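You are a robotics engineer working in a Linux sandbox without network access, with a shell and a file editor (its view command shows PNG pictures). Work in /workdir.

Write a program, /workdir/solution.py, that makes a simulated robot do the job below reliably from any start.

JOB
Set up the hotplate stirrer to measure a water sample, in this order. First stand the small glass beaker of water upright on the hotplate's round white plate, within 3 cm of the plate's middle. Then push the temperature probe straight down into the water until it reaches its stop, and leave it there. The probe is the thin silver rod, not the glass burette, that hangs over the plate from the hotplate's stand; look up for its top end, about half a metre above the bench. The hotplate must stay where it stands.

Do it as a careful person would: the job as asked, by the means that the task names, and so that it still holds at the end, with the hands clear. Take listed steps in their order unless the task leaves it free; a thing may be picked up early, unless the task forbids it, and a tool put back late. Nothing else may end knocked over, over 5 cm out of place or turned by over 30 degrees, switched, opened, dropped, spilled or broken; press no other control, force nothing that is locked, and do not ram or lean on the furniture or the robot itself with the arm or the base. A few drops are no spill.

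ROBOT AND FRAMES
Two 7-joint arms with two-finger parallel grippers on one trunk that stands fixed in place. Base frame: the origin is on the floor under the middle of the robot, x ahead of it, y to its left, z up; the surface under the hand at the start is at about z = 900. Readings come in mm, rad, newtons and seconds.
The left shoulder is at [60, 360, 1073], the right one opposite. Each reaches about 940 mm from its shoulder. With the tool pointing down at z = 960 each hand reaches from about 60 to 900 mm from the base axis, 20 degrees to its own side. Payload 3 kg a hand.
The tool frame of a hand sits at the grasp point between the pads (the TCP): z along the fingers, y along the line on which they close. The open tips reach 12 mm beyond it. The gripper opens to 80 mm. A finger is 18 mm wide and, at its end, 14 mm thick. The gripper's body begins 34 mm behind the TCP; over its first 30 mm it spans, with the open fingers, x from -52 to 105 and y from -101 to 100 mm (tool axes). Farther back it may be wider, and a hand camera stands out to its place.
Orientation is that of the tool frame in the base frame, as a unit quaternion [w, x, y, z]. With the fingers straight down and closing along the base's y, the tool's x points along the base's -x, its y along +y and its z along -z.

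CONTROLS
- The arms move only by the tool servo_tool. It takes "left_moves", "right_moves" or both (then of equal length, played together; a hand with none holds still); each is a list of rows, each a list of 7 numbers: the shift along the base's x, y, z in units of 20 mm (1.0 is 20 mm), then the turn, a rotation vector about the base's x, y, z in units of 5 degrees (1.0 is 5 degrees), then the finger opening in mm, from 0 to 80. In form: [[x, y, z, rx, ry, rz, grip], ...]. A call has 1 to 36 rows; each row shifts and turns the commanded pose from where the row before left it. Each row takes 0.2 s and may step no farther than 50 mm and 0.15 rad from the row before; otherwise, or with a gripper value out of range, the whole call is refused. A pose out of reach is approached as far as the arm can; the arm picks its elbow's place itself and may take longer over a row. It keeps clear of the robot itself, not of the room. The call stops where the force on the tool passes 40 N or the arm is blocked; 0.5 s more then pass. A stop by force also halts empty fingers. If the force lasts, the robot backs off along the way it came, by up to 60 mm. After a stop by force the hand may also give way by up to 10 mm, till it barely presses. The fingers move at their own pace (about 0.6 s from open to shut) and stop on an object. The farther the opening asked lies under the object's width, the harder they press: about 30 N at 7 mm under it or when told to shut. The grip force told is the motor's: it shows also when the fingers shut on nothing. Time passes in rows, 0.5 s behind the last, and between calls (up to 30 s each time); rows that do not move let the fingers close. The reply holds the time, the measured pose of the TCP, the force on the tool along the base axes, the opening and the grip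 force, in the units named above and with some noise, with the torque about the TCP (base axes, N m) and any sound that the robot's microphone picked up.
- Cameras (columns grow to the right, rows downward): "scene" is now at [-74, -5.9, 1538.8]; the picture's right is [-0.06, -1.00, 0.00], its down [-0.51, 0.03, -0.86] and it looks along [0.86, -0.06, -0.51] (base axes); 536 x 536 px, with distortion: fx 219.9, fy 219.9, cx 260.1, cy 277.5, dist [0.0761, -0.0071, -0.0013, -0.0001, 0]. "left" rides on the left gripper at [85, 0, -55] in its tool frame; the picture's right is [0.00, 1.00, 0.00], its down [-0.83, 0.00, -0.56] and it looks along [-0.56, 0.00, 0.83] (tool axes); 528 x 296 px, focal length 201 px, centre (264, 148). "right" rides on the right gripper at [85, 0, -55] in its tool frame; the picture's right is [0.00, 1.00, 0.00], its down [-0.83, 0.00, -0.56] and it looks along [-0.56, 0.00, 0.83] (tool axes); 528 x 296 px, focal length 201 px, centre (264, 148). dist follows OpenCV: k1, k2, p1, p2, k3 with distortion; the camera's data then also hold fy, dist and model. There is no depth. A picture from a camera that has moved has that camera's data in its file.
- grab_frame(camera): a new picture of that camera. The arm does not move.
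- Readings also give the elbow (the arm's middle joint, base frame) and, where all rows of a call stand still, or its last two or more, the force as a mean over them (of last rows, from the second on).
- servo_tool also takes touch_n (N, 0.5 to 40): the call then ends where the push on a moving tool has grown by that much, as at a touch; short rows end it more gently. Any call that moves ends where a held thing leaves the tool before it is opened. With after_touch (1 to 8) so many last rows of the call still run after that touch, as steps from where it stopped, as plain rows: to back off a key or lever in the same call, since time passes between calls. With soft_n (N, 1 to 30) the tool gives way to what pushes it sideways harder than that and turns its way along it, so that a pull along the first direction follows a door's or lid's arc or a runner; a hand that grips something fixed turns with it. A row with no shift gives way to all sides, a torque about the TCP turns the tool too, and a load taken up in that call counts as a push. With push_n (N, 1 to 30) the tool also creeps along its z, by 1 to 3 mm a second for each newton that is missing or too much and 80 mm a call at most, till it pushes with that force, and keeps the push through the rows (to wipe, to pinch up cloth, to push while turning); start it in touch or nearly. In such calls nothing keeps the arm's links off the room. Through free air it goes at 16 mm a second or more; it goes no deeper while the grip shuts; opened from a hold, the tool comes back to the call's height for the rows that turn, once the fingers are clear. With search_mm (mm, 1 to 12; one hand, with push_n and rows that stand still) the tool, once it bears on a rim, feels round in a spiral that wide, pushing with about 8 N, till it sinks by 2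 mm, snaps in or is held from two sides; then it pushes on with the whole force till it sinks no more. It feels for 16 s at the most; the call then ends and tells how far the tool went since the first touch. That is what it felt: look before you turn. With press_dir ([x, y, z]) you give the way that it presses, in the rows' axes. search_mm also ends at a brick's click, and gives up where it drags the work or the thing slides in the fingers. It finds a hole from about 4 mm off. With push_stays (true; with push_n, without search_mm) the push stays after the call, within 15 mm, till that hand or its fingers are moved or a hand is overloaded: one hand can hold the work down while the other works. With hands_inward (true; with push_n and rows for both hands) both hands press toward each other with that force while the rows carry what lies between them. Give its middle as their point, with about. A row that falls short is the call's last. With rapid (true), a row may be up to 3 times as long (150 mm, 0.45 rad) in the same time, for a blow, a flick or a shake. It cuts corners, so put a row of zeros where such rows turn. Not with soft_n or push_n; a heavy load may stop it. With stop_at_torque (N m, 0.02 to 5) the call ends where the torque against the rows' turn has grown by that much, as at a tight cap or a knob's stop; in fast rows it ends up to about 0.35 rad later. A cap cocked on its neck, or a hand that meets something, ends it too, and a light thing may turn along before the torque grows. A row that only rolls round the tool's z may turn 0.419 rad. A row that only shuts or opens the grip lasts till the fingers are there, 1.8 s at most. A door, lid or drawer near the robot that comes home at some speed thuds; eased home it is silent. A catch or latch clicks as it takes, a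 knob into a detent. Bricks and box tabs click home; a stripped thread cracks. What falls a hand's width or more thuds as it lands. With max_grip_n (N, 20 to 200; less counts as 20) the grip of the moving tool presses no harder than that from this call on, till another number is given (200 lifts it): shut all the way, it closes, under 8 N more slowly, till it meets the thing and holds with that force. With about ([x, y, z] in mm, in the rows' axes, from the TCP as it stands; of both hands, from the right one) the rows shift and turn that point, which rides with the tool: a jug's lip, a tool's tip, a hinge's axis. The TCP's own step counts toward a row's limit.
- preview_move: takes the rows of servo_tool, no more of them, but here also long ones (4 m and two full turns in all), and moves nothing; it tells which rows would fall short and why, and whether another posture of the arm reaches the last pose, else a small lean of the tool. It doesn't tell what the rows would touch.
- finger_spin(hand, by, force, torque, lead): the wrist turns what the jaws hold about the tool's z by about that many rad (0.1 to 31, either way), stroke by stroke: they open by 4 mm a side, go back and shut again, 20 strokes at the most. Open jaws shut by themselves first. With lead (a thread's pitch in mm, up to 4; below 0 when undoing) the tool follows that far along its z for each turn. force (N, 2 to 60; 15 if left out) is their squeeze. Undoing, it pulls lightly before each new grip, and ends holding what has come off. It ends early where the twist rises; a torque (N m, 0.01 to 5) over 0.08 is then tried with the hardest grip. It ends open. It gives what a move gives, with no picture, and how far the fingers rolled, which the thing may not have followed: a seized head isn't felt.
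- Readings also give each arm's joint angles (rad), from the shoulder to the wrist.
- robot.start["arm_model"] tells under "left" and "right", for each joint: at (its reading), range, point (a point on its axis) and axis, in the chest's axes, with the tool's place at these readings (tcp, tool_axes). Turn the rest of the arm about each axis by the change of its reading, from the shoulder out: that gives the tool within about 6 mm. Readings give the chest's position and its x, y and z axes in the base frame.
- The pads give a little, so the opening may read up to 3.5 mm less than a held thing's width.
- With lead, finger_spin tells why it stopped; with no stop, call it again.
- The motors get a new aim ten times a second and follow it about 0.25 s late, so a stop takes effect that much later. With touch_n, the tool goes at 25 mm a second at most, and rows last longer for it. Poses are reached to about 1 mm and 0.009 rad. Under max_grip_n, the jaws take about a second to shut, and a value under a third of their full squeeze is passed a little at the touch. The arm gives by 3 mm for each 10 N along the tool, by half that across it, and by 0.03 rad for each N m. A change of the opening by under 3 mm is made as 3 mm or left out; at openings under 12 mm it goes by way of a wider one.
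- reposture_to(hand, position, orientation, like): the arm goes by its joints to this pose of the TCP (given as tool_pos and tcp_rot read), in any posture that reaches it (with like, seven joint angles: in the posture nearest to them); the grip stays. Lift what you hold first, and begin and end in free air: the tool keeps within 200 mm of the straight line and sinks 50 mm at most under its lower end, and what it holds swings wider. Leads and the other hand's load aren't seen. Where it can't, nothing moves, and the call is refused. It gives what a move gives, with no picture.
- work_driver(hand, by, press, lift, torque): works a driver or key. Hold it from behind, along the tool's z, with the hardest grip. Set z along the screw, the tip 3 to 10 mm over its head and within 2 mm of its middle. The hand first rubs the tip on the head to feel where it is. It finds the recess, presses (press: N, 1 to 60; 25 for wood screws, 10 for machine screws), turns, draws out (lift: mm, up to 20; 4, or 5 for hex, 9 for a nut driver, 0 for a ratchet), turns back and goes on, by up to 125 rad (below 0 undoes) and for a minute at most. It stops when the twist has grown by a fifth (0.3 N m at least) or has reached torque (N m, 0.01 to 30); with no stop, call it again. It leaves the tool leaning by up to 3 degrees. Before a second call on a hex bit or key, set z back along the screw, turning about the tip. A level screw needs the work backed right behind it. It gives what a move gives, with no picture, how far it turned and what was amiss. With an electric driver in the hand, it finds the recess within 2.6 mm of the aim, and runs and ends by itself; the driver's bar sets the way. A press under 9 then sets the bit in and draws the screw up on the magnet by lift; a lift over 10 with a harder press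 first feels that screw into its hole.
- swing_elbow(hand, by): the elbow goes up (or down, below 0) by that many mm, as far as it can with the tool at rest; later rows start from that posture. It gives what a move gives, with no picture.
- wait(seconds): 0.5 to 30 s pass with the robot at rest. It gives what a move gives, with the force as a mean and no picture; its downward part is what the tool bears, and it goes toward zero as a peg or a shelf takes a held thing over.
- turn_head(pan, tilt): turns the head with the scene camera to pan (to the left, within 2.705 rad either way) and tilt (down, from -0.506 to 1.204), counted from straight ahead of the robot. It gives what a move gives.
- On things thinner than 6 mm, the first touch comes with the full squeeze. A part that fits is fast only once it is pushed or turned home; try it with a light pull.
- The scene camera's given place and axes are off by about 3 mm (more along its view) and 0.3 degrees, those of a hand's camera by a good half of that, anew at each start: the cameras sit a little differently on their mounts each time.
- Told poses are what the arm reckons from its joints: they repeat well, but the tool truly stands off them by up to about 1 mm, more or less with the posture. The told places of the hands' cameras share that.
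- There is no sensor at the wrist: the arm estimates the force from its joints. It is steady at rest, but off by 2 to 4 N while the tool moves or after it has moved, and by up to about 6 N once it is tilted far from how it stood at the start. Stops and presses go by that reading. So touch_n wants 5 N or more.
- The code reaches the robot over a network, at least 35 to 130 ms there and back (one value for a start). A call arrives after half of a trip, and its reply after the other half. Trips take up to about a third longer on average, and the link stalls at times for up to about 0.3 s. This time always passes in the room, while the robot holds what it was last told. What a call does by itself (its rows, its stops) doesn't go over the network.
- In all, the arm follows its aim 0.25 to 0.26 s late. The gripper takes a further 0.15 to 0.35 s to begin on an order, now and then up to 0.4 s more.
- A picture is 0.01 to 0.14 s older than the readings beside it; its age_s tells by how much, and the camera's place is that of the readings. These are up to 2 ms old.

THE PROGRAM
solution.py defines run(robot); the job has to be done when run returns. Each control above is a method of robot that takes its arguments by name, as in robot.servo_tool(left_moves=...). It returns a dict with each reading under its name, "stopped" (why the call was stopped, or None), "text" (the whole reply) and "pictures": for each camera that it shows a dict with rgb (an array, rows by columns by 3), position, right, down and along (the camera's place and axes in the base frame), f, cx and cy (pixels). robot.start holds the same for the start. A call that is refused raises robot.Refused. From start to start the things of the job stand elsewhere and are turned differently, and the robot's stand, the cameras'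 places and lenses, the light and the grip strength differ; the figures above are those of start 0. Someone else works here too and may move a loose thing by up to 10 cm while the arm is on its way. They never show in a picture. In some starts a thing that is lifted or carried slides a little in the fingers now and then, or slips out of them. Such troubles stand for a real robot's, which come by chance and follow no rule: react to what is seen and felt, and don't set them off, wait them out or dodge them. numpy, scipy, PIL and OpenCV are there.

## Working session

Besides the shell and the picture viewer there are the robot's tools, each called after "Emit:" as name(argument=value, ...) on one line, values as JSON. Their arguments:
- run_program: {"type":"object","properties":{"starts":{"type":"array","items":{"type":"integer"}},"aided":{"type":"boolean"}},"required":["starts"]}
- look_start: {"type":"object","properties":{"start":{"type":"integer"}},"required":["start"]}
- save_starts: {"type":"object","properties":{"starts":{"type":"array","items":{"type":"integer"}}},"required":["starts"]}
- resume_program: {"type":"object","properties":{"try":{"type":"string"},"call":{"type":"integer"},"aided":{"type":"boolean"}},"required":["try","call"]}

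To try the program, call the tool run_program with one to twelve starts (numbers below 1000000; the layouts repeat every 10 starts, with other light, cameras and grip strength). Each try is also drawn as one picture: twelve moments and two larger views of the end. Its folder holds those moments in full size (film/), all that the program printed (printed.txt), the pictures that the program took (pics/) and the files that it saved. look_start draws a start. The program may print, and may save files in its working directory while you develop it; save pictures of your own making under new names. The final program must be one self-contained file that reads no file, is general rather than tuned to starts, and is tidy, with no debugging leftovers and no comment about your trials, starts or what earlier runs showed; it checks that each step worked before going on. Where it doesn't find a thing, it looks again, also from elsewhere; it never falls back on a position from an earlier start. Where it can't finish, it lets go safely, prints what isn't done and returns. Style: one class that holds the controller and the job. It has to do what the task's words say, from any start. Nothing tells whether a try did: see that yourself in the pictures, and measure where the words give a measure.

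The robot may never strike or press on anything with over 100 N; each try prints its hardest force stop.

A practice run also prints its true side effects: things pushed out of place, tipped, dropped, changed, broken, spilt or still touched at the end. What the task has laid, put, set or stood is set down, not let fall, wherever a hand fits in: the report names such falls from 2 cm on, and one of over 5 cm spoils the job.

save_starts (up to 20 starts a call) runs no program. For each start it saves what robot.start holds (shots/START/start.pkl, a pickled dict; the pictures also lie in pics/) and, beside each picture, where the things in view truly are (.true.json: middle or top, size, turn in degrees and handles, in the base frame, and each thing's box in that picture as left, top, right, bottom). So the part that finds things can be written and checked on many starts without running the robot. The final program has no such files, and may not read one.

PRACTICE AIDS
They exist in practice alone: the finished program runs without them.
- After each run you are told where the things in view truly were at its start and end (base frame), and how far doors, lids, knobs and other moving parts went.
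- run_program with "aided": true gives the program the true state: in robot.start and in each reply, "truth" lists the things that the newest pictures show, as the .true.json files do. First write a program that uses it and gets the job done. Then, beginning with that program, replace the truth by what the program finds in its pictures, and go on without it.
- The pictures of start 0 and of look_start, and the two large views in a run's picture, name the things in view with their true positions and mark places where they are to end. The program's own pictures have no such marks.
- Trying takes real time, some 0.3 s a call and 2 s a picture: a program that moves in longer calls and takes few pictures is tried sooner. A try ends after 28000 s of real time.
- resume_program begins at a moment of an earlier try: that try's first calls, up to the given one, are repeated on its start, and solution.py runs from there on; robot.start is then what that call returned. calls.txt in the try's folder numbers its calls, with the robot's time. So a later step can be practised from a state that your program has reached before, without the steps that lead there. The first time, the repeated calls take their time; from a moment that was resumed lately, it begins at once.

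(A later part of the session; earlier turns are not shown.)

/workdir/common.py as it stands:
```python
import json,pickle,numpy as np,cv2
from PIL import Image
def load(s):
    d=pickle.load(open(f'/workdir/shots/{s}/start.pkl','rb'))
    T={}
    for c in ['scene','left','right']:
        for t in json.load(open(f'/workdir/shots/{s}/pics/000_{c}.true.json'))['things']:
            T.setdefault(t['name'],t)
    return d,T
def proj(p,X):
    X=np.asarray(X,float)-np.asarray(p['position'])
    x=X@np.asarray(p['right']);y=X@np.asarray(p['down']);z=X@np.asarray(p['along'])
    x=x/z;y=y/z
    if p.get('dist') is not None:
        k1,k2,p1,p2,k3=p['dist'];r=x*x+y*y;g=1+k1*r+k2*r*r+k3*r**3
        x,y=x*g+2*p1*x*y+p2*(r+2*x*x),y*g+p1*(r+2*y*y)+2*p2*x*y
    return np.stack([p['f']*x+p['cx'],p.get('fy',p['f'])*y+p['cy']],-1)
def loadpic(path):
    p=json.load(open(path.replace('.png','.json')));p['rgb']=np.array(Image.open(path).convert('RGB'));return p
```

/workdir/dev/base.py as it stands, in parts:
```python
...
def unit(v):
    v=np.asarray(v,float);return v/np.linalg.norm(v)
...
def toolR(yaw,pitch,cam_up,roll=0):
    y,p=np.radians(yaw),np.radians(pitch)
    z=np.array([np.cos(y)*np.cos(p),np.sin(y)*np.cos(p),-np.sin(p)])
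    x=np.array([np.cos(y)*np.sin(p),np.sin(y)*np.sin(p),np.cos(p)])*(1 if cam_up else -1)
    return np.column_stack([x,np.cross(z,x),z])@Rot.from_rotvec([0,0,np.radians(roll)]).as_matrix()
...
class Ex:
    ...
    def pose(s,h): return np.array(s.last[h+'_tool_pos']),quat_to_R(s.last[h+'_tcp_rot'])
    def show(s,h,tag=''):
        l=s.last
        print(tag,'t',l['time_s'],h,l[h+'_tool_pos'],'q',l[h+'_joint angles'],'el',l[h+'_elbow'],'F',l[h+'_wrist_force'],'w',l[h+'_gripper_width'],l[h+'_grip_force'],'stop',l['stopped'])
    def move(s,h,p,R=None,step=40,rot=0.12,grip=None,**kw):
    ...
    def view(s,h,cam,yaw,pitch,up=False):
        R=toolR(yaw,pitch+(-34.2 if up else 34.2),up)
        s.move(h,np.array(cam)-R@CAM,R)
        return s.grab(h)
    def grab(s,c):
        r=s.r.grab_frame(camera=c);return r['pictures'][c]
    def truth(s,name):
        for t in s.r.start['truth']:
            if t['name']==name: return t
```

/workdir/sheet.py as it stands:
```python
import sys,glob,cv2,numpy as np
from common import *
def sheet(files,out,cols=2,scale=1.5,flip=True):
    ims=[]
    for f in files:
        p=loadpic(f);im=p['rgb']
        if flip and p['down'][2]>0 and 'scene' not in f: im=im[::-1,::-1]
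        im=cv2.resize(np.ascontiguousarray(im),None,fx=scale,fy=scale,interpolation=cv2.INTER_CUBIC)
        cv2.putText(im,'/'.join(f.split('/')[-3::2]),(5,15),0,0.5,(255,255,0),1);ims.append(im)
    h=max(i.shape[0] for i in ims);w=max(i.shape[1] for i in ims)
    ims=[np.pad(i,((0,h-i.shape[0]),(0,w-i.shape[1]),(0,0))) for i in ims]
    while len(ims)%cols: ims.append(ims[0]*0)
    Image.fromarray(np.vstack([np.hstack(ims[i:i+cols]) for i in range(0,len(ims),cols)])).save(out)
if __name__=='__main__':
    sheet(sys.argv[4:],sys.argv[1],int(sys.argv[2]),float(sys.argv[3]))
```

```bash
cd /workdir; cat > dev/ex3.py <<'E'
def run(robot):
    e=Ex(robot)
    P=np.array(e.truth('round hot plate')['top']);B=np.array(e.truth('small glass beaker')['centre']);B[2]=900
    def tr(h):
        r=robot.grab_frame(camera=h)
        t=[t for t in r['truth'] if t['name']=='small glass beaker'];print('beaker',t)
        return np.array(t[0]['centre']) if t else None
    h='right'
    R=toolR(0,50,False);z=R[:,2]
    def prev(p,R):
        p0,R0=e.pose(h);rv=Rot.from_matrix(R@R0.T).as_rotvec()
        r=robot.preview_move(**{h+'_moves':[[*map(float,(p-p0)/20),*map(float,np.degrees(rv)/5),80]]})
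        print('PREVIEW',p,{k:v for k,v in r.items() if k!='truth'})
    prev(B+[0,0,55],R);prev(np.array([265,150,955.]),R);prev(np.array([1100,150,955.]),R)
    e.move(h,[B[0]-30,B[1]-50,1280],toolR(0,90,False))
    e.view(h,B+[-140,0,240],0,55.8)
    B=tr(h);B[2]=900
    G=B+[0,0,54]-3*z
    e.move(h,G-70*z+[0,0,20],R);tr(h)
    e.move(h,G,R,step=15);tr(h);tr('scene')
    e.move(h,G,R,grip=0,max_grip_n=20);print(e.last['text'])
    e.move(h,G+[0,0,15],R,step=8);tr(h)
    D=P+[-28,5,54]-3*z
    e.move(h,[G[0],G[1],D[2]+15],R,step=20);tr(h)
    e.move(h,D+[0,0,12],R,step=20);tr(h);tr('scene')
    e.last=robot.wait(seconds=0.5);e.show(h)
    e.move(h,D+[0,0,-8],R,step=2,touch_n=5);print(e.last['text']);tr(h)
    p,_=e.pose(h)
    e.move(h,p,R,grip=80);tr(h)
    e.move(h,p-70*z,R,step=15);tr(h)
    e.view(h,P+[-190,0,150],0,35);B=tr(h)
    goal=P+[12,8,0];f=unit([*(goal-B)[:2],0]);yaw=np.degrees(np.arctan2(f[1],f[0]));R=toolR(yaw,50,False)
    off=22.4+14.6
    A=np.array([B[0],B[1],983+5+15.])-off*f
    e.move(h,A-25*f+[0,0,60],R,grip=20)
    e.move(h,A-15*f,R,step=15);tr(h)
    e.move(h,np.array([goal[0],goal[1],A[2]])-off*f,R,step=3,touch_n=8);tr(h);tr('scene')
    e.move(h,A-25*f,R,step=15)
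    e.move(h,A-60*f+[0,0,60],R,grip=80)
    e.view(h,P+[-190,0,150],0,35);B=tr(h)
    e.move(h,P+[-200,-50,330])
    yaw=70;R=toolR(yaw,10,False);f=np.array([np.cos(np.radians(yaw)),np.sin(np.radians(yaw)),0])
    c=np.array([9,-45,12.]);top=P+[16.5,11,1439-983]
    A=top+1*f-R@c
    e.move(h,A-120*f+[0,0,10],R);e.grab(h)
    e.move(h,A-50*f+[0,0,10],R);e.grab(h)
    e.move(h,A+[0,0,10],R,step=15);e.grab(h);e.grab('scene')
    for k in range(7):
        e.move(h,A+[0,0,-20*k],R,step=4,touch_n=20)
        r=robot.grab_frame(camera=h);print([t['now'] for t in r['truth'] if 'probe' in t['name']],A[2]-e.last[h+'_tool_pos'][2])
        if e.last['stopped']:print(e.last['text']);break
    p,_=e.pose(h)
    e.move(h,p+[0,0,20],R,step=10);e.grab(h)
    e.move(h,p+[0,0,20]-120*f,R);e.grab(h);e.grab('scene')
E
cat dev/base.py dev/ex3.py > solution.py
```

```text
(no output)
```

Emit:
run_program(starts=[0], aided=true)

```text
start 0: the program ran to its end; ended at 58 s after 68 calls; force stops 0; side effects: none; picture: runs/005_start0/film.png
truly, at the start (base frame, mm): small glass beaker middle [365.0, -55.0, 936.0], turned 82.0 degrees; round hot plate top [613.0, -79.0, 983.0], turned -90.0 degrees; temperature probe middle [630.0, -68.0, 1350.0], slid to 0.0 (shut 0.0, open 108.0); plastic stopper middle [545.0, 433.0, 1109.0], turned -90.0 degrees; burette middle [604.0, -77.0, 1278.0], turned -90.0 degrees; stoppered tube middle [545.0, 433.0, 1007.0], turned -90.0 degrees; burette valve middle [612.0, -96.0, 1150.0], turned to 0.0 degrees (shut 0.0, open 180.0); glass stopper middle [804.0, 303.0, 1097.0], turned -98.0 degrees; nozzle cap middle [519.0, 533.0, 1035.0], turned -40.0 degrees; heating mantle middle [605.0, -412.0, 974.0], turned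 -90.0 degrees; mantle knob middle [522.0, -453.0, 964.0], turned to 0.0 degrees (shut 0.0, open 270.0); round flask middle [413.0, -281.0, 1017.0], turned 123.0 degrees; glass stopper middle [816.0, 181.0, 1108.0], turned 110.0 degrees; volumetric flask middle [592.0, 359.0, 965.0], turned -8.0 degrees; volumetric flask middle [543.0, 358.0, 966.0], turned -42.0 degrees; volumetric flask middle [592.0, 275.0, 972.0], turned -21.0 degrees
truly, at the end (base frame, mm): small glass beaker middle [625.0, -71.0, 1019.0], turned 79.0 degrees; round hot plate top [613.0, -79.0, 983.0], turned -90.0 degrees; temperature probe middle [630.0, -68.0, 1242.0], slid to 108.0 (shut 0.0, open 108.0); burette middle [604.0, -77.0, 1278.0], turned -90.0 degrees; plastic stopper middle [545.0, 433.0, 1109.0], turned -90.0 degrees; burette valve middle [612.0, -96.0, 1150.0], turned to 0.0 degrees (shut 0.0, open 180.0); stoppered tube middle [545.0, 433.0, 1007.0], turned -90.0 degrees; glass stopper middle [804.0, 303.0, 1097.0], turned -98.0 degrees; nozzle cap middle [519.0, 533.0, 1035.0], turned -40.0 degrees; glass stopper middle [816.0, 181.0, 1108.0], turned 110.0 degrees; volumetric flask middle [592.0, 359.0, 965.0], turned -8.0 degrees; volumetric flask middle [543.0, 358.0, 966.0], turned -42.0 degrees; volumetric flask middle [592.0, 275.0, 972.0], turned -21.0 degrees; volumetric flask middle [484.0, 351.0, 967.0], turned -16.0 degrees; volumetric flask middle [527.0, 269.0, 970.0], turned 5.0 degrees; volumetric flask middle [661.0, 272.0, 971.0], turned -47.0 degrees
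truly, parts that move: temperature probe slides from 0 (shut) to 108 (open) mm: 0 at the start, 0 to 108 on the way, 108 at the end; burette valve turns from 0 (shut) to 180 (open) degrees: 0 at the start, 0 to 0 on the way, 0 at the end; mantle knob turns from 0 (shut) to 270 (open) degrees: 0 at the start, 0 to 0 on the way, 0 at the end; stir knob turns from 0 (shut) to 270 (open) degrees: 0 at the start, 0 to 0 on the way, 0 at the end; heat knob turns from 0 (shut) to 270 (open) degrees: 0 at the start, 0 to 0 on the way, 0 at the end; pear funnel stopcock turns from 0 (shut) to 90 (open) degrees: 90 at the start, 90 to 90 on the way, 90 at the end; hotplate power switch turns from 0 (shut) to 24 (open) degrees: 0 at the start, 0 to 0 on the way, 0 at the end; top stirrer drawer unit drawer slides from 0 (shut) to 475 (open) mm: 0 at the start, 0 to 0 on the way, 0 at the end
 1019.0], 'size': [54.0, 54.0, 71.0], 'yaw': 79.0, 'tilt': 0, 'foot_top_z': [983.0, 1055.0]}]
move err 0.6 t 36.4 right [413.5, -128.7, 1313.2] q [-0.037, -0.681, 0.471, 2.105, 0.155, 1.312, 0.384] el [-79.9, -317.0, 1365.1] F [-0.6, -0.1, -1.6] w 80.0 0.0 stop None
move err 1.1 t 39.7 right [544.1, -174.1, 1460.2] q [0.815, -0.501, -0.508, 1.976, 1.07, 0.895, -1.377] el [28.1, -452.0, 1384.9] F [-1.1, 0.6, -1.1] w 80.0 0.1 stop None
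move err 0.7 t 41.5 right [566.6, -108.9, 1460.0] q [0.874, -0.37, -0.475, 1.892, 1.157, 0.812, -1.395] el [60.2, -419.0, 1393.9] F [-0.3, -0.6, -1.4] w 80.0 0.0 stop None
move err 0.6 t 43.1 right [584.0, -61.9, 1460.0] q [0.906, -0.253, -0.459, 1.796, 1.206, 0.78, -1.381] el [84.1, -389.1, 1396.9] F [-2.0, -1.5, -1.0] w 80.0 0.0 stop None
move err 0.5 t 44.4 right [583.7, -61.0, 1450.0] q [0.909, -0.26, -0.457, 1.824, 1.227, 0.766, -1.419] el [82.9, -390.1, 1397.0] F [-0.8, -0.7, -0.8] w 80.0 0.0 stop None
[0.0] -0.05295209088694719
move err 0.7 t 47.0 right [584.6, -61.7, 1430.2] q [0.911, -0.267, -0.461, 1.869, 1.26, 0.754, -1.471] el [82.1, -392.1, 1397.0] F [-1.0, 0.4, -0.9] w 80.0 0.0 stop None
[18.5] 19.747047909113007
move err 0.6 t 48.8 right [584.1, -60.9, 1410.4] q [0.915, -0.272, -0.463, 1.913, 1.297, 0.742, -1.52] el [81.1, -393.9, 1396.9] F [-1.5, -0.3, 0.6] w 80.0 0.0 stop None
[38.1] 39.54704790911296
move err 0.8 t 50.7 right [583.6, -60.7, 1390.1] q [0.916, -0.278, -0.466, 1.957, 1.335, 0.731, -1.576] el [80.1, -395.1, 1397.0] F [-0.9, 0.1, -0.3] w 80.0 0.0 stop None
[58.5] 59.847047909113144
move err 0.9 t 52.5 right [584.0, -61.8, 1369.2] q [0.918, -0.278, -0.473, 1.995, 1.377, 0.726, -1.635] el [80.0, -395.9, 1396.8] F [-0.6, 0.7, 0.0] w 80.0 0.0 stop None
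[79.3] 80.74704790911301
move err 0.9 t 54.1 right [584.6, -61.2, 1349.2] q [0.922, -0.274, -0.478, 2.03, 1.421, 0.724, -1.696] el [81.1, -395.1, 1397.1] F [-0.9, -0.2, -0.3] w 80.0 0.0 stop None
[99.1] 100.74704790911301
move err 8.8 t 55.8 right [583.1, -62.2, 1338.6] q [0.923, -0.278, -0.482, 2.056, 1.459, 0.717, -1.772] el [81.0, -396.0, 1396.9] F [-0.6, 0.7, 15.7] w 80.0 0.1 stop None
[108.0] 111.34704790911314
move err 8.9 t 56.8 right [584.7, -61.1, 1349.9] q [0.909, -0.271, -0.471, 2.023, 1.395, 0.733, -1.644] el [80.9, -394.1, 1397.1] F [-1.4, 0.3, -2.4] w 80.0 0.0 stop None
move err 1.2 t 58.2 right [540.9, -175.2, 1358.4] q [0.806, -0.552, -0.527, 2.22, 1.206, 0.817, -1.616] el [17.0, -464.1, 1379.9] F [-0.1, -0.2, -2.7] w 80.0 0.1 stop None
```

```bash
cd /workdir; grep -v -E "^(left_|chest|head|right_(tcp|joint|elbow))" runs/005_start0/printed.txt | cut -c1-420 | head -70; R=runs/005_start0/pics; ls $R/*.png | tr '\n' ' ' | sed 's#runs/005_start0/pics/##g'; python3 sheet.py pics/a.png 3 1.15 $(ls $R/*_right.png | tail -n +2 | head -15)
```

```text
PREVIEW [365. -55. 955.] {'stopped': None, 'text': 'every row is in reach', 'every row is in reach': '', 'pictures': {}}
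PREVIEW [265. 150. 955.] {'stopped': None, 'text': 'every row is in reach', 'every row is in reach': '', 'pictures': {}}
PREVIEW [1100.  150.  955.] {'stopped': None, 'text': 'right hand would fall short: row 1 (row 1: the arm is stretched; short by 373.0 mm and 0.314 rad; no clear posture reaches the last pose from here)', 'right hand would fall short': 'row 1 (row 1: the arm is stretched; short by 373.0 mm and 0.314 rad; no clear posture reaches the last pose from here)', 'pictures': {}}
move err 0.5 t 2.6 right [334.8, -105.1, 1279.6] q [0.225, -0.593, 0.358, 2.061, 0.194, 1.644, 0.543] el [-56.1, -357.1, 1378.1] F [0.4, 0.0, -0.3] w 80.0 0.1 stop None
move err 0.7 t 4.3 right [310.5, -55.2, 1085.4] q [0.29, -0.564, 0.532, 2.51, 0.307, 1.15, 0.618] el [-56.0, -351.1, 1377.9] F [0.5, -0.3, -0.6] w 80.0 0.2 stop None
beaker [{'name': 'small glass beaker', 'centre': [365.0, -55.0, 936.0], 'size': [54.0, 54.0, 71.0], 'yaw': 82.0, 'tilt': 0, 'foot_top_z': [900.0, 972.0]}]
move err 0.8 t 6.2 right [318.3, -55.7, 1030.1] q [0.164, -0.829, 0.974, 2.887, 0.136, 0.424, 0.963] el [-150.0, -325.9, 1320.9] F [-1.7, 0.7, 0.1] w 80.0 0.0 stop None
beaker [{'name': 'small glass beaker', 'centre': [365.0, -55.0, 936.0], 'size': [54.0, 54.0, 71.0], 'yaw': 82.0, 'tilt': 0, 'foot_top_z': [900.0, 972.0]}]
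move err 0.7 t 8.1 right [362.6, -54.5, 956.4] q [-0.269, -0.649, 1.325, 2.871, 0.051, 0.093, 1.072] el [-86.9, -236.1, 1337.0] F [-1.8, 0.5, -0.3] w 80.0 0.1 stop None
beaker [{'name': 'small glass beaker', 'centre': [365.0, -55.0, 936.0], 'size': [54.0, 54.0, 71.0], 'yaw': 82.0, 'tilt': 0, 'foot_top_z': [900.0, 972.0]}]
beaker [{'name': 'small glass beaker', 'centre': [365.0, -55.0, 936.0], 'size': [54.0, 54.0, 71.0], 'yaw': 82.0, 'tilt': 0, 'foot_top_z': [900.0, 972.0]}]
move err 0.8 t 9.5 right [363.6, -55.6, 956.3] q [-0.265, -0.637, 1.311, 2.871, 0.044, 0.098, 1.052] el [-84.2, -238.0, 1340.0] F [-0.8, 0.5, -1.6] w 55.9 0.0 stop None
time_s: 9.5
right_tool_pos: [363.6, -55.6, 956.3]
right_wrist_force: [-0.8, 0.5, -1.6]
right_wrist_torque: [0.03, -0.19, -0.03]
right_gripper_width: 55.9
right_grip_force: 0.0
right joints allow a turn about the tool's z of: [1.92, -5.585]
move err 0.3 t 11.4 right [363.2, -54.8, 971.1] q [-0.197, -0.653, 1.241, 2.868, 0.056, 0.14, 1.033] el [-92.2, -250.1, 1340.0] F [-0.4, 0.2, -3.6] w 49.0 18.8 stop None
beaker [{'name': 'small glass beaker', 'centre': [367.0, -55.0, 950.0], 'size': [54.0, 54.0, 71.0], 'yaw': 80.0, 'tilt': 4, 'foot_top_z': [912.0, 988.0]}]
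move err 0.8 t 13.1 right [362.7, -54.4, 1054.7] q [0.044, -0.759, 0.934, 2.803, 0.086, 0.398, 0.888] el [-125.1, -302.1, 1336.0] F [-0.4, -0.2, -3.7] w 49.0 19.1 stop None
beaker [{'name': 'small glass beaker', 'centre': [366.0, -54.0, 1034.0], 'size': [54.0, 54.0, 71.0], 'yaw': 79.0, 'tilt': 4, 'foot_top_z': [995.0, 1072.0]}]
move err 0.7 t 16.2 right [583.8, -74.1, 1051.3] q [-1.044, -0.314, 1.536, 2.367, -0.274, 0.188, 0.841] el [83.9, -237.0, 1373.9] F [-1.7, 0.3, -2.2] w 49.0 19.4 stop None
beaker [{'name': 'small glass beaker', 'centre': [587.0, -73.0, 1030.0], 'size': [54.0, 54.0, 71.0], 'yaw': 80.0, 'tilt': 4, 'foot_top_z': [992.0, 1068.0]}]
beaker [{'name': 'small glass beaker', 'centre': [588.0, -74.0, 1030.0], 'size': [54.0, 54.0, 71.0], 'yaw': 79.0, 'tilt': 4, 'foot_top_z': [992.0, 1068.0]}]
 t 17.4 right [583.6, -74.2, 1050.9] q [-1.042, -0.314, 1.534, 2.368, -0.272, 0.19, 0.841] el [83.0, -236.1, 1374.2] F [-1.3, 0.4, -2.1] w 49.0 18.8 stop None
move err 10.1 t 19.3 right [583.1, -74.2, 1041.4] q [-1.089, -0.325, 1.581, 2.375, -0.271, 0.168, 0.85] el [85.9, -231.9, 1371.8] F [-1.4, -0.4, -0.4] w 49.0 19.4 stop stopped in row 7 (right hand): the force on the tool changed by as much as was asked; the commanded pose now lies on the row's line, as far along as the tool got
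time_s: 19.3
right_tool_pos: [583.1, -74.2, 1041.4]
right_wrist_force: [-1.4, -0.4, -0.4]
right_wrist_torque: [0.25, 0.11, -0.08]
right_gripper_width: 49.0
right_grip_force: 19.4
right joints allow a turn about the tool's z of: [2.269, -4.887]
stopped in row 7 (right hand): the force on the tool changed by as much as was asked; the commanded pose now lies on the row's line, as far along as the tool got
beaker [{'name': 'small glass beaker', 'centre': [586.0, -73.0, 1020.0], 'size': [54.0, 54.0, 71.0], 'yaw': 79.0, 'tilt': 4, 'foot_top_z': [982.0, 1058.0]}]
move err 0.1 t 20.6 right [583.1, -74.1, 1041.4] q [-1.089, -0.325, 1.581, 2.375, -0.271, 0.168, 0.85] el [85.9, -231.9, 1371.8] F [-1.4, -0.4, -0.1] w 80.0 0.1 stop None
beaker [{'name': 'small glass beaker', 'centre': [588.0, -73.0, 1019.0], 'size': [54.0, 54.0, 71.0], 'yaw': 79.0, 'tilt': 0, 'foot_top_z': [983.0, 1055.0]}]
move err 0.5 t 22.2 right [538.3, -74.6, 1095.1] q [-0.515, -0.396, 1.068, 2.452, -0.134, 0.295, 0.74] el [22.1, -255.0, 1380.0] F [-0.7, 0.3, -0.5] w 80.0 0.0 stop None
beaker [{'name': 'small glass beaker', 'centre': [588.0, -73.0, 1019.0], 'size': [54.0, 54.0, 71.0], 'yaw': 79.0, 'tilt': 0, 'foot_top_z': [983.0, 1055.0]}]
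move err 0.9 t 23.5 right [521.6, -78.2, 1111.5] q [-0.307, -0.3, 0.853, 2.283, 0.052, 0.745, 0.522] el [39.1, -288.0, 1391.1] F [0.3, 0.4, -2.0] w 80.0 0.1 stop None
beaker [{'name': 'small glass beaker', 'centre': [588.0, -73.0, 1019.0], 'size': [54.0, 54.0, 71.0], 'yaw': 79.0, 'tilt': 0, 'foot_top_z': [983.0, 1055.0]}]
move err 0.6 t 24.8 right [526.5, -76.6, 1062.6] q [-0.536, -0.372, 1.1, 2.529, -0.19, 0.182, 0.766] el [29.1, -256.0, 1380.8] F [-0.8, 0.0, -0.7] w 55.9 0.0 stop None
move err 1.0 t 26.4 right [535.6, -75.0, 1003.2] q [-0.953, -0.368, 1.501, 2.538, -0.281, 0.028, 0.887] el [63.8, -224.0, 1369.9] F [-1.3, 1.1, -0.3] w 20.0 0.0 stop None
beaker [{'name': 'small glass beaker', 'centre': [588.0, -73.0, 1019.0], 'size': [54.0, 54.0, 71.0], 'yaw': 79.0, 'tilt': 0, 'foot_top_z': [983.0, 1055.0]}]
move err 1.0 t 30.6 right [588.5, -73.3, 1003.8] q [-1.346, -0.347, 1.829, 2.388, -0.284, 0.049, 0.831] el [109.0, -217.9, 1362.9] F [-2.0, 0.6, -0.1] w 20.0 0.1 stop None
beaker [{'name': 'small glass beaker', 'centre': [625.0, -71.0, 1019.0], 'size': [54.0, 54.0, 71.0], 'yaw': 79.0, 'tilt': 0, 'foot_top_z': [983.0, 1055.0]}]
beaker [{'name': 'small glass beaker', 'centre': [625.0, -71.0, 1019.0], 'size': [54.0, 54.0, 71.0], 'yaw': 79.0, 'tilt': 0, 'foot_top_z': [983.0, 1055.0]}]
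move err 0.5 t 32.3 right [525.9, -76.8, 1002.9] q [-0.878, -0.368, 1.44, 2.567, -0.265, 0.028, 0.874] el [57.1, -228.0, 1371.9] F [0.2, -0.2, 0.6] w 20.0 0.0 stop None
move err 0.8 t 33.3 right [491.3, -78.1, 1062.2] q [-0.337, -0.443, 0.958, 2.62, -0.148, 0.197, 0.761] el [-4.9, -266.0, 1379.0] F [0.0, -0.4, -1.5] w 80.0 0.0 stop None
move err 1.0 t 34.5 right [521.0, -78.9, 1112.1] q [-0.211, -0.276, 0.764, 2.285, -0.009, 0.747, 0.576] el [44.0, -298.0, 1392.9] F [0.5, -0.4, -0.9] w 80.0 0.2 stop None
beaker [{'name': 'small glass beaker', 'centre': [625.0, -71.0, 1019.0], 'size': [54.0, 54.0, 71.0], 'yaw': 79.0, 'tilt': 0, 'foot_top_z': [983.0, 1055.0]}]
move err 0.6 t 36.4 right [413.5, -128.7, 1313.2] q [-0.037, -0.681, 0.471, 2.105, 0.155, 1.312, 0.384] el [-79.9, -317.0, 1365.1] F [-0.6, -0.1, -1.6] w 80.0 0.0 stop None
move err 1.1 t 39.7 right [544.1, -174.1, 1460.2] q [0.815, -0.501, -0.508, 1.976, 1.07, 0.895, -1.377] el [28.1, -452.0, 1384.9] F [-1.1, 0.6, -1.1] w 80.0 0.1 stop None
move err 0.7 t 41.5 right [566.6, -108.9, 1460.0] q [0.874, -0.37, -0.475, 1.892, 1.157, 0.812, -1.395] el [60.2, -419.0, 1393.9] F [-0.3, -0.6, -1.4] w 80.0 0.0 stop None
move err 0.6 t 43.1 right [584.0, -61.9, 1460.0] q [0.906, -0.253, -0.459, 1.796, 1.206, 0.78, -1.381] el [84.1, -389.1, 1396.9] F [-2.0, -1.5, -1.0] w 80.0 0.0 stop None
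move err 0.5 t 44.4 right [583.7, -61.0, 1450.0] q [0.909, -0.26, -0.457, 1.824, 1.227, 0.766, -1.419] el [82.9, -390.1, 1397.0] F [-0.8, -0.7, -0.8] w 80.0 0.0 stop None
[0.0] -0.05295209088694719
move err 0.7 t 47.0 right [584.6, -61.7, 1430.2] q [0.911, -0.267, -0.461, 1.869, 1.26, 0.754, -1.471] el [82.1, -392.1, 1397.0] F [-1.0, 0.4, -0.9] w 80.0 0.0 stop None
[18.5] 19.747047909113007
move err 0.6 t 48.8 right [584.1, -60.9, 1410.4] q [0.915, -0.272, -0.463, 1.913, 1.297, 0.742, -1.52] el [81.1, -393.9, 1396.9] F [-1.5, -0.3, 0.6] w 80.0 0.0 stop None
[38.1] 39.54704790911296
move err 0.8 t 50.7 right [583.6, -60.7, 1390.1] q [0.916, -0.278, -0.466, 1.957, 1.335, 0.731, -1.576] el [80.1, -395.1, 1397.0] F [-0.9, 0.1, -0.3] w 80.0 0.0 stop None
[58.5] 59.847047909113144
move err 0.9 t 52.5 right [584.0, -61.8, 1369.2] q [0.918, -0.278, -0.473, 1.995, 1.377, 0.726, -1.635] el [80.0, -395.9, 1396.8] F [-0.6, 0.7, 0.0] w 80.0 0.0 stop None
[79.3] 80.74704790911301
move err 0.9 t 54.1 right [584.6, -61.2, 1349.2] q [0.922, -0.274, -0.478, 2.03, 1.421, 0.724, -1.696] el [81.1, -395.1, 1397.1] F [-0.9, -0.2, -0.3] w 80.0 0.0 stop None
[99.1] 100.74704790911301
move err 8.8 t 55.8 right [583.1, -62.2, 1338.6] q [0.923, -0.278, -0.482, 2.056, 1.459, 0.717, -1.772] el [81.0, -396.0, 1396.9] F [-0.6, 0.7, 15.7] w 80.0 0.1 stop None
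000_left.png 000_right.png 000_scene.png 006_right.png 007_right.png 010_right.png 012_right.png 013_scene.png 016_right.png 018_right.png 021_right.png 022_scene.png 025_right.png 027_right.png 030_right.png 032_right.png 033_right.png 036_right.png 039_right.png 040_scene.png 044_right.png 045_right.png 049_right.png 052_right.png 054_right.png 055_scene.png 057_right.png 059_right.png 062_right.png 064_right.png 066_right.png 069_right.png 071_right.png 073_right.png 075_right.png 076_scene.png 
```

View /workdir/pics/a.png

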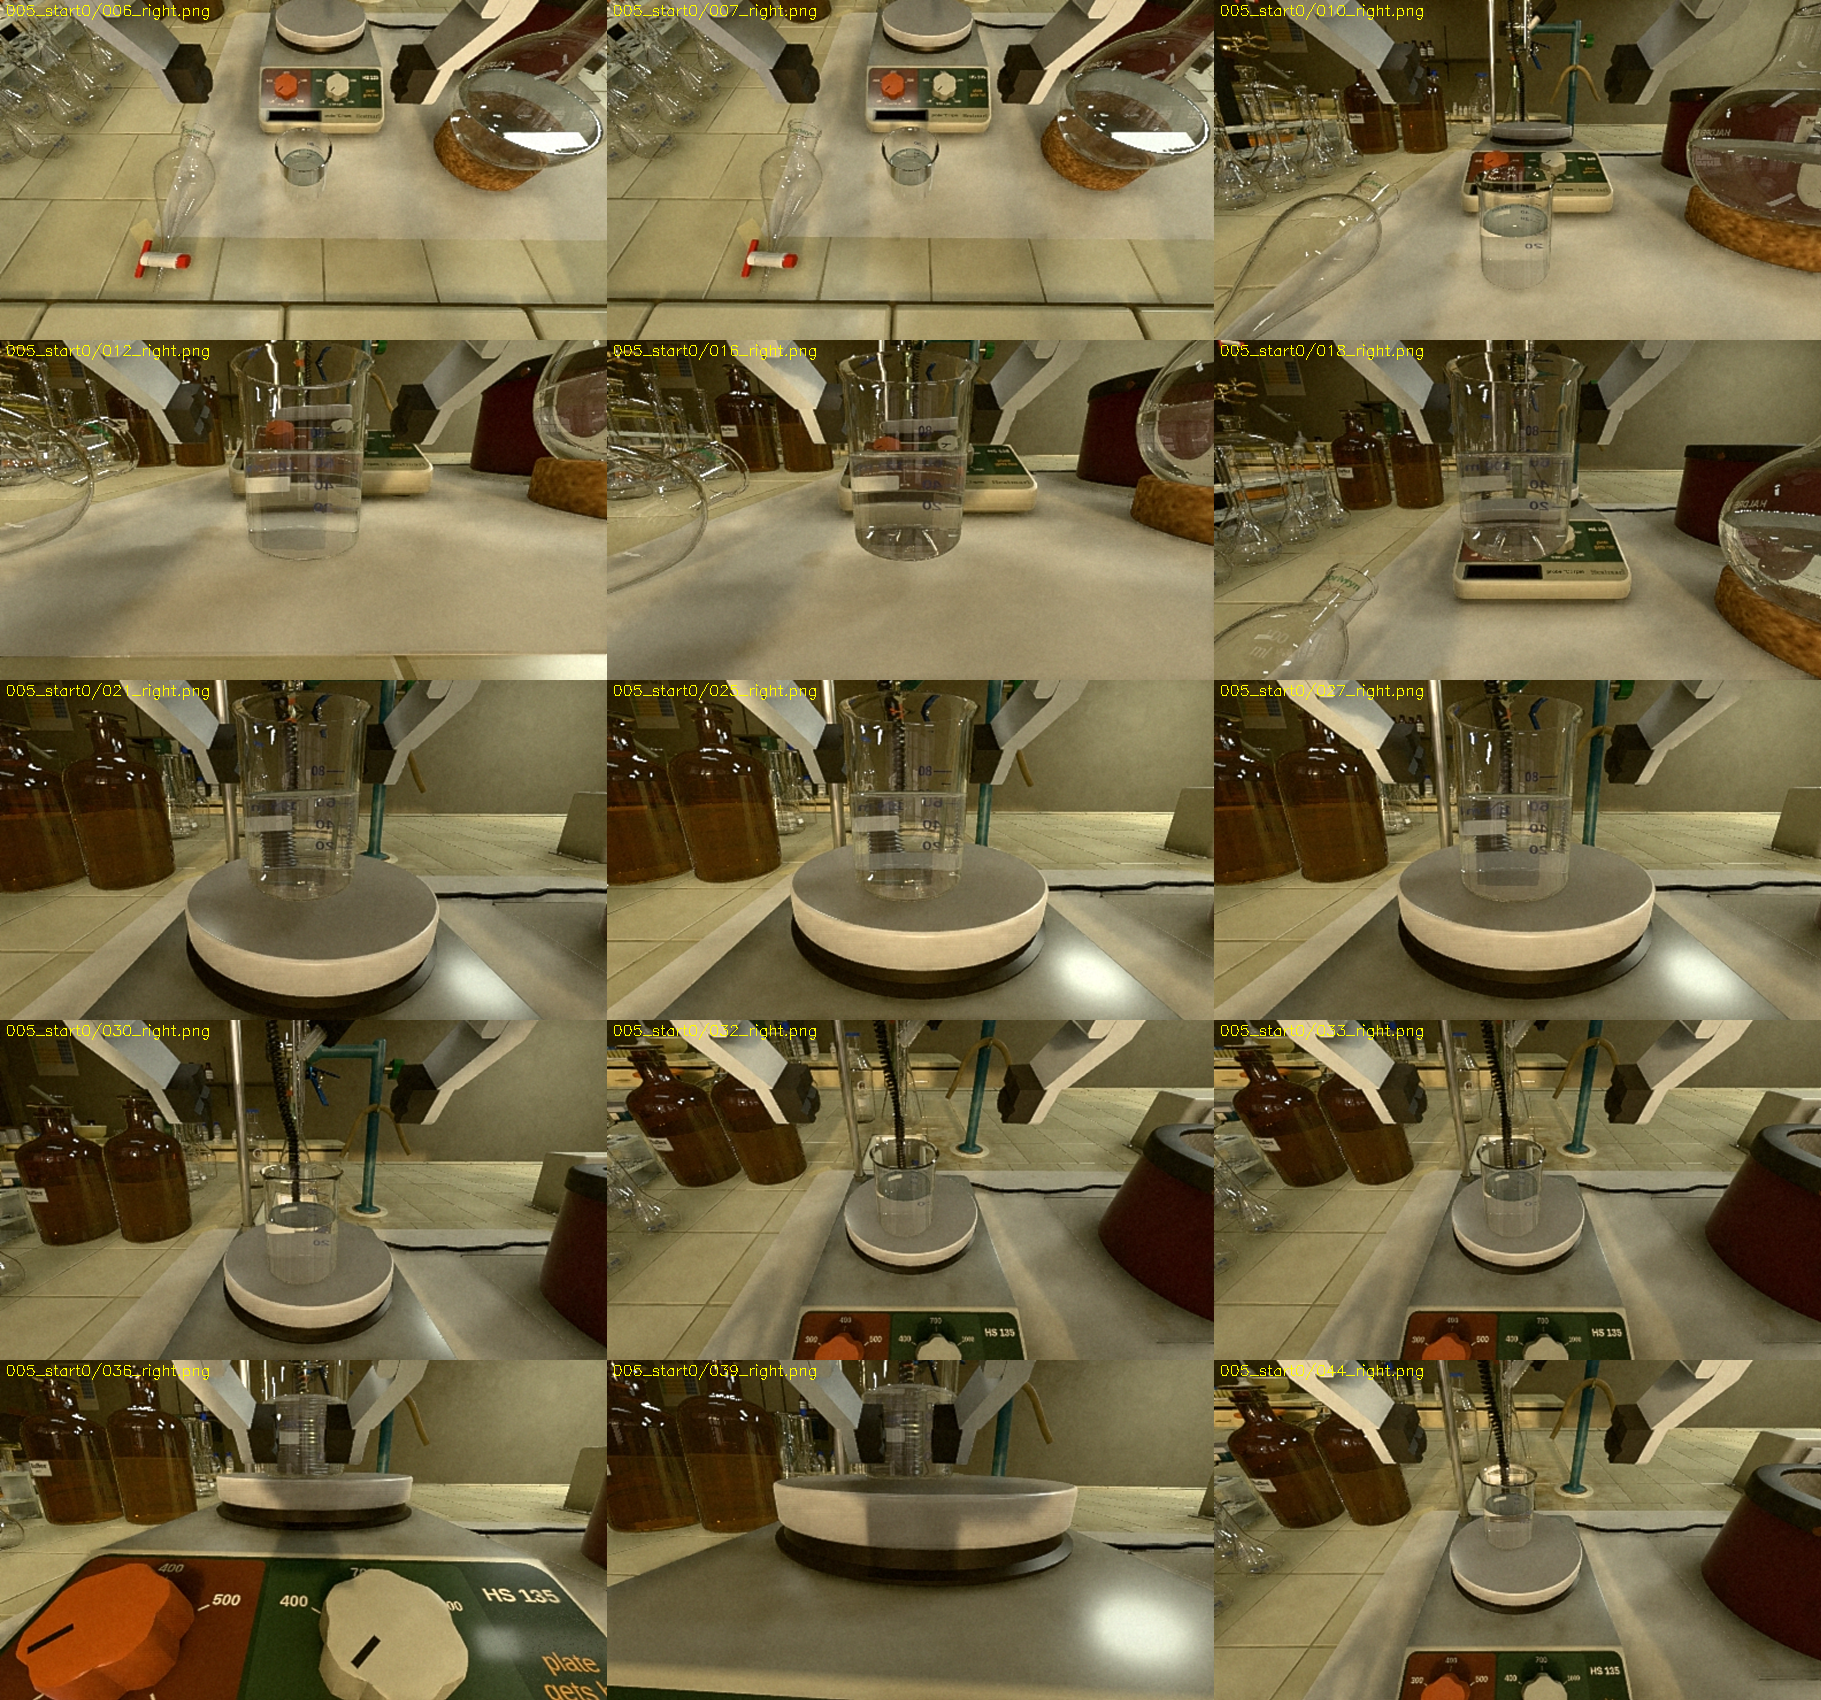

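```bash
cd /workdir; R=runs/005_start0/pics; python3 sheet.py pics/a.png 3 1.15 $R/{049,052,054,062,071,075}_right.png; cat runs/005_start0/printed.txt | tail -30 | grep -E "right_wrist|stopped" | cut -c1-200
```

```text
(no output)
```

View /workdir/pics/a.png

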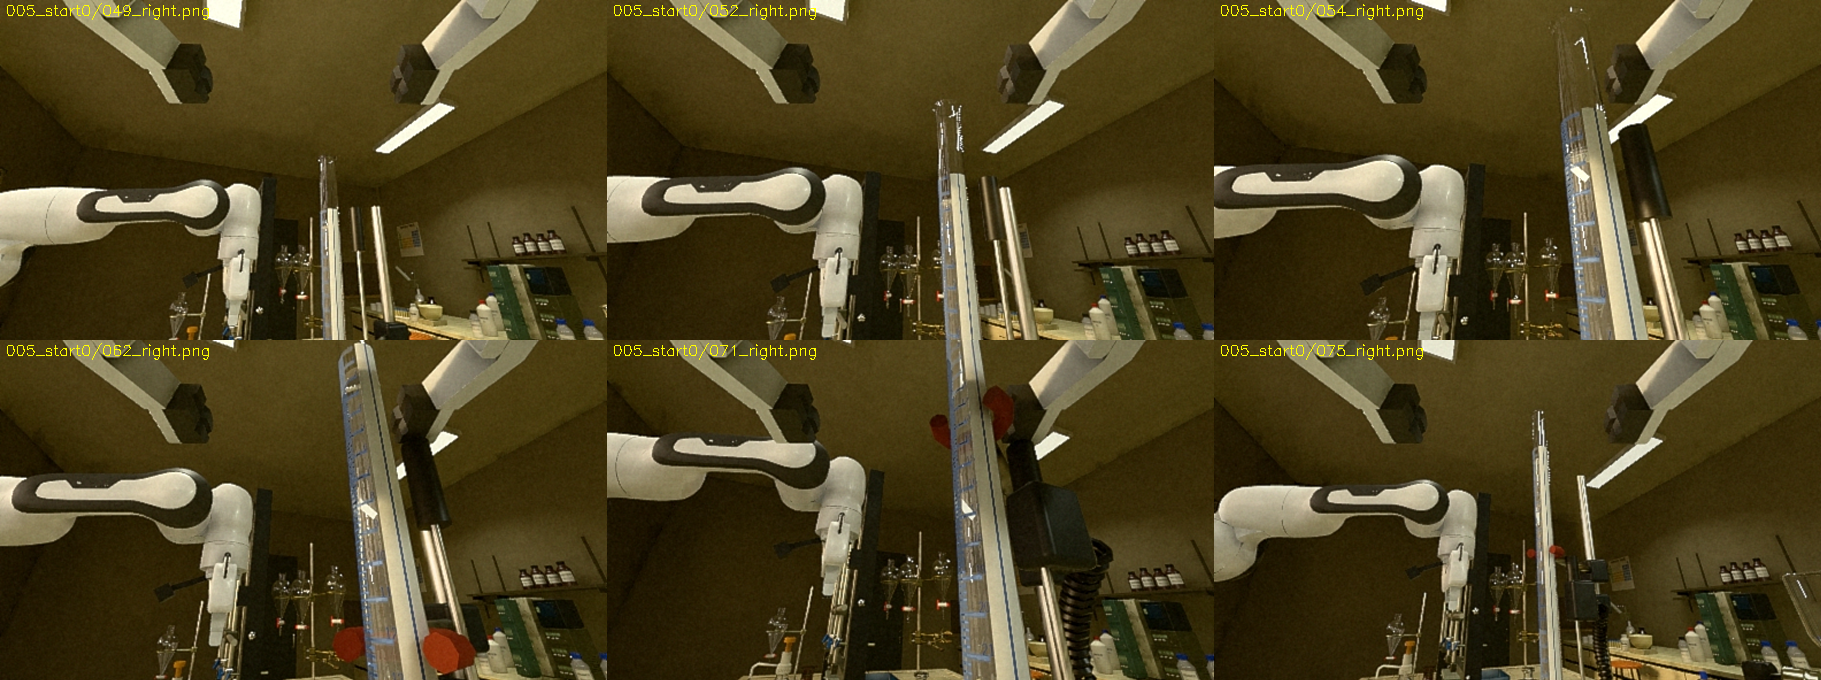

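Emit:
save_starts(starts=[20,21,22,23,24,25,26,27,28,29,30,31,32,33,34,35,36,37,38,39])

```text
shots/20: start.pkl, pics/000_scene.true.json, pics/000_right.true.json, pics/000_left.true.json
shots/21: start.pkl, pics/000_scene.true.json, pics/000_right.true.json, pics/000_left.true.json
shots/22: start.pkl, pics/000_scene.true.json, pics/000_right.true.json, pics/000_left.true.json
shots/23: start.pkl, pics/000_scene.true.json, pics/000_right.true.json, pics/000_left.true.json
shots/24: start.pkl, pics/000_scene.true.json, pics/000_right.true.json, pics/000_left.true.json
shots/25: start.pkl, pics/000_scene.true.json, pics/000_right.true.json, pics/000_left.true.json
shots/26: start.pkl, pics/000_scene.true.json, pics/000_right.true.json, pics/000_left.true.json
shots/27: start.pkl, pics/000_scene.true.json, pics/000_right.true.json, pics/000_left.true.json
shots/28: start.pkl, pics/000_scene.true.json, pics/000_right.true.json, pics/000_left.true.json
shots/29: start.pkl, pics/000_scene.true.json, pics/000_right.true.json, pics/000_left.true.json
shots/30: start.pkl, pics/000_scene.true.json, pics/000_right.true.json, pics/000_left.true.json
shots/31: start.pkl, pics/000_scene.true.json, pics/000_right.true.json, pics/000_left.true.json
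shots/32: start.pkl, pics/000_scene.true.json, pics/000_right.true.json, pics/000_left.true.json
shots/33: start.pkl, pics/000_scene.true.json, pics/000_right.true.json, pics/000_left.true.json
shots/34: start.pkl, pics/000_scene.true.json, pics/000_right.true.json, pics/000_left.true.json
shots/35: start.pkl, pics/000_scene.true.json, pics/000_right.true.json, pics/000_left.true.json
shots/36: start.pkl, pics/000_scene.true.json, pics/000_right.true.json, pics/000_left.true.json
shots/37: start.pkl, pics/000_scene.true.json, pics/000_right.true.json, pics/000_left.true.json
shots/38: start.pkl, pics/000_scene.true.json, pics/000_right.true.json, pics/000_left.true.json
shots/39: start.pkl, pics/000_scene.true.json, pics/000_right.true.json, pics/000_left.true.json
```

Emit:
save_starts(starts=[40,41,42,43,44,45,46,47,48,49,50,51,52,53,54,55,56,57,58,59])

```text
shots/40: start.pkl, pics/000_scene.true.json, pics/000_right.true.json, pics/000_left.true.json
shots/41: start.pkl, pics/000_scene.true.json, pics/000_right.true.json, pics/000_left.true.json
shots/42: start.pkl, pics/000_scene.true.json, pics/000_right.true.json, pics/000_left.true.json
shots/43: start.pkl, pics/000_scene.true.json, pics/000_right.true.json, pics/000_left.true.json
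shots/44: start.pkl, pics/000_scene.true.json, pics/000_right.true.json, pics/000_left.true.json
shots/45: start.pkl, pics/000_scene.true.json, pics/000_right.true.json, pics/000_left.true.json
shots/46: start.pkl, pics/000_scene.true.json, pics/000_right.true.json, pics/000_left.true.json
shots/47: start.pkl, pics/000_scene.true.json, pics/000_right.true.json, pics/000_left.true.json
shots/48: start.pkl, pics/000_scene.true.json, pics/000_right.true.json, pics/000_left.true.json
shots/49: start.pkl, pics/000_scene.true.json, pics/000_right.true.json, pics/000_left.true.json
shots/50: start.pkl, pics/000_scene.true.json, pics/000_right.true.json, pics/000_left.true.json
shots/51: start.pkl, pics/000_scene.true.json, pics/000_right.true.json, pics/000_left.true.json
shots/52: start.pkl, pics/000_scene.true.json, pics/000_right.true.json, pics/000_left.true.json
shots/53: start.pkl, pics/000_scene.true.json, pics/000_right.true.json, pics/000_left.true.json
shots/54: start.pkl, pics/000_scene.true.json, pics/000_right.true.json, pics/000_left.true.json
shots/55: start.pkl, pics/000_scene.true.json, pics/000_right.true.json, pics/000_left.true.json
shots/56: start.pkl, pics/000_scene.true.json, pics/000_right.true.json, pics/000_left.true.json
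shots/57: start.pkl, pics/000_scene.true.json, pics/000_right.true.json, pics/000_left.true.json
shots/58: start.pkl, pics/000_scene.true.json, pics/000_right.true.json, pics/000_left.true.json
shots/59: start.pkl, pics/000_scene.true.json, pics/000_right.true.json, pics/000_left.true.json
```

```bash
cd /workdir; python3 - <<'E'
from common import *
for s in range(60):
    d,T=load(s)
    l,r=np.array(d['left_tool_pos']),np.array(d['right_tool_pos'])
    if np.linalg.norm(l-[573,360,1306])>5 or np.linalg.norm(r-[573,-360,1306])>5:
        print(s,l,d['left_tcp_rot'],d['left_joint angles'],r,d['right_tcp_rot'],d['right_joint angles'],d['head pan, tilt'],T['round hot plate']['top'])
print(sorted(set((tuple(load(s)[1]['small glass beaker']['centre']),load(s)[1]['small glass beaker']['yaw'],s%10) for s in range(60)),key=lambda x:x[2]))
print([load(s)[0]['pictures']['right']['f'] for s in range(0,60,5)])
ims=[]
for s in range(20,60):
    d,T=load(s);p=d['pictures']['scene'];P=np.array(T['round hot plate']['top'])
    X,Y=np.meshgrid(np.arange(130,-420,-2.5),np.arange(280,-280,-2.5),indexing='ij')
    uv=proj(p,np.stack([X+P[0],Y+P[1],X*0+945],-1)).astype(np.float32)-.5
    ims.append(cv2.remap(p['rgb'],uv[...,0],uv[...,1],cv2.INTER_CUBIC))
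Image.fromarray(np.vstack([np.hstack(ims[i:i+8]) for i in range(0,40,8)])).save('pics/a.png')
E
```

```text
4 [ 272.3  197.  1562.2] [0.0, -0.001, 1.0, 0.0] [0.478, -0.037, 0.157, 0.529, 0.014, 2.649, 0.649] [ 573.4 -359.9 1306.2] [0.0, 0.0, 1.0, 0.0] [0.052, -0.101, -0.049, 1.58, -0.005, 1.663, 0.003] [0.267, 0.522] [663.0, 71.0, 983.0]
7 [ 573.1  360.  1306.8] [0.001, 0.0, 1.0, -0.001] [-0.026, -0.101, 0.024, 1.578, 0.003, 1.663, -0.002] [ 269.9 -200.  1562.6] [0.0, 0.0, 1.0, 0.0] [0.478, -0.058, 0.147, 0.557, 0.019, 2.642, 0.641] [-0.033, 0.496] [713.0, -179.0, 983.0]
17 [ 573.1  360.4 1306.7] [0.001, 0.0, 1.0, 0.0] [-0.026, -0.101, 0.024, 1.58, 0.002, 1.663, -0.002] [ 273.4 -195.2 1561.5] [0.0, 0.0, 1.0, 0.0] [0.6, -0.035, 0.052, 0.531, 0.003, 2.646, 0.656] [-0.038, 0.403] [713.0, -179.0, 983.0]
27 [ 573.2  360.3 1306.8] [0.001, 0.001, 1.0, 0.0] [-0.03, -0.101, 0.026, 1.58, 0.003, 1.662, -0.003] [ 259.3 -213.7 1562.9] [-0.001, 0.001, 1.0, 0.0] [0.328, -0.159, 0.199, 0.693, 0.063, 2.604, 0.579] [-0.463, 0.581] [713.0, -179.0, 983.0]
37 [ 573.   360.2 1305.9] [0.0, 0.0, 1.0, 0.0] [-0.044, -0.101, 0.04, 1.58, 0.003, 1.663, -0.003] [ 260.8 -211.6 1562.9] [0.0, 0.0, 1.0, 0.0] [0.522, -0.143, 0.079, 0.675, 0.023, 2.608, 0.618] [-0.288, 0.435] [713.0, -179.0, 983.0]
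47 [ 573.1  360.  1306.3] [0.0, 0.0, 1.0, 0.0] [-0.016, -0.101, 0.014, 1.58, 0.002, 1.663, -0.002] [ 260.9 -211.2 1563. ] [0.0, 0.0, 1.0, 0.0] [0.522, -0.14, 0.079, 0.674, 0.021, 2.608, 0.618] [-0.377, 0.452] [713.0, -179.0, 983.0]
[((365.0, -55.0, 936.0), 82.0, 0), ((560.0, -22.0, 936.0), -129.0, 1), ((364.0, 65.0, 936.0), -74.0, 2), ((395.0, 58.0, 936.0), -103.0, 3), ((425.0, 98.0, 936.0), 62.0, 4), ((381.0, 3.0, 936.0), -5.0, 5), ((452.0, 84.0, 936.0), -8.0, 6), ((490.0, -111.0, 936.0), -96.0, 7), ((423.0, 27.0, 936.0), -4.0, 8), ((401.0, 83.0, 936.0), -156.0, 9)]
[201.4, 201.4, 201.4, 201.4, 201.4, 201.4, 201.4, 201.4, 201.4, 201.4, 201.4, 201.4]
```

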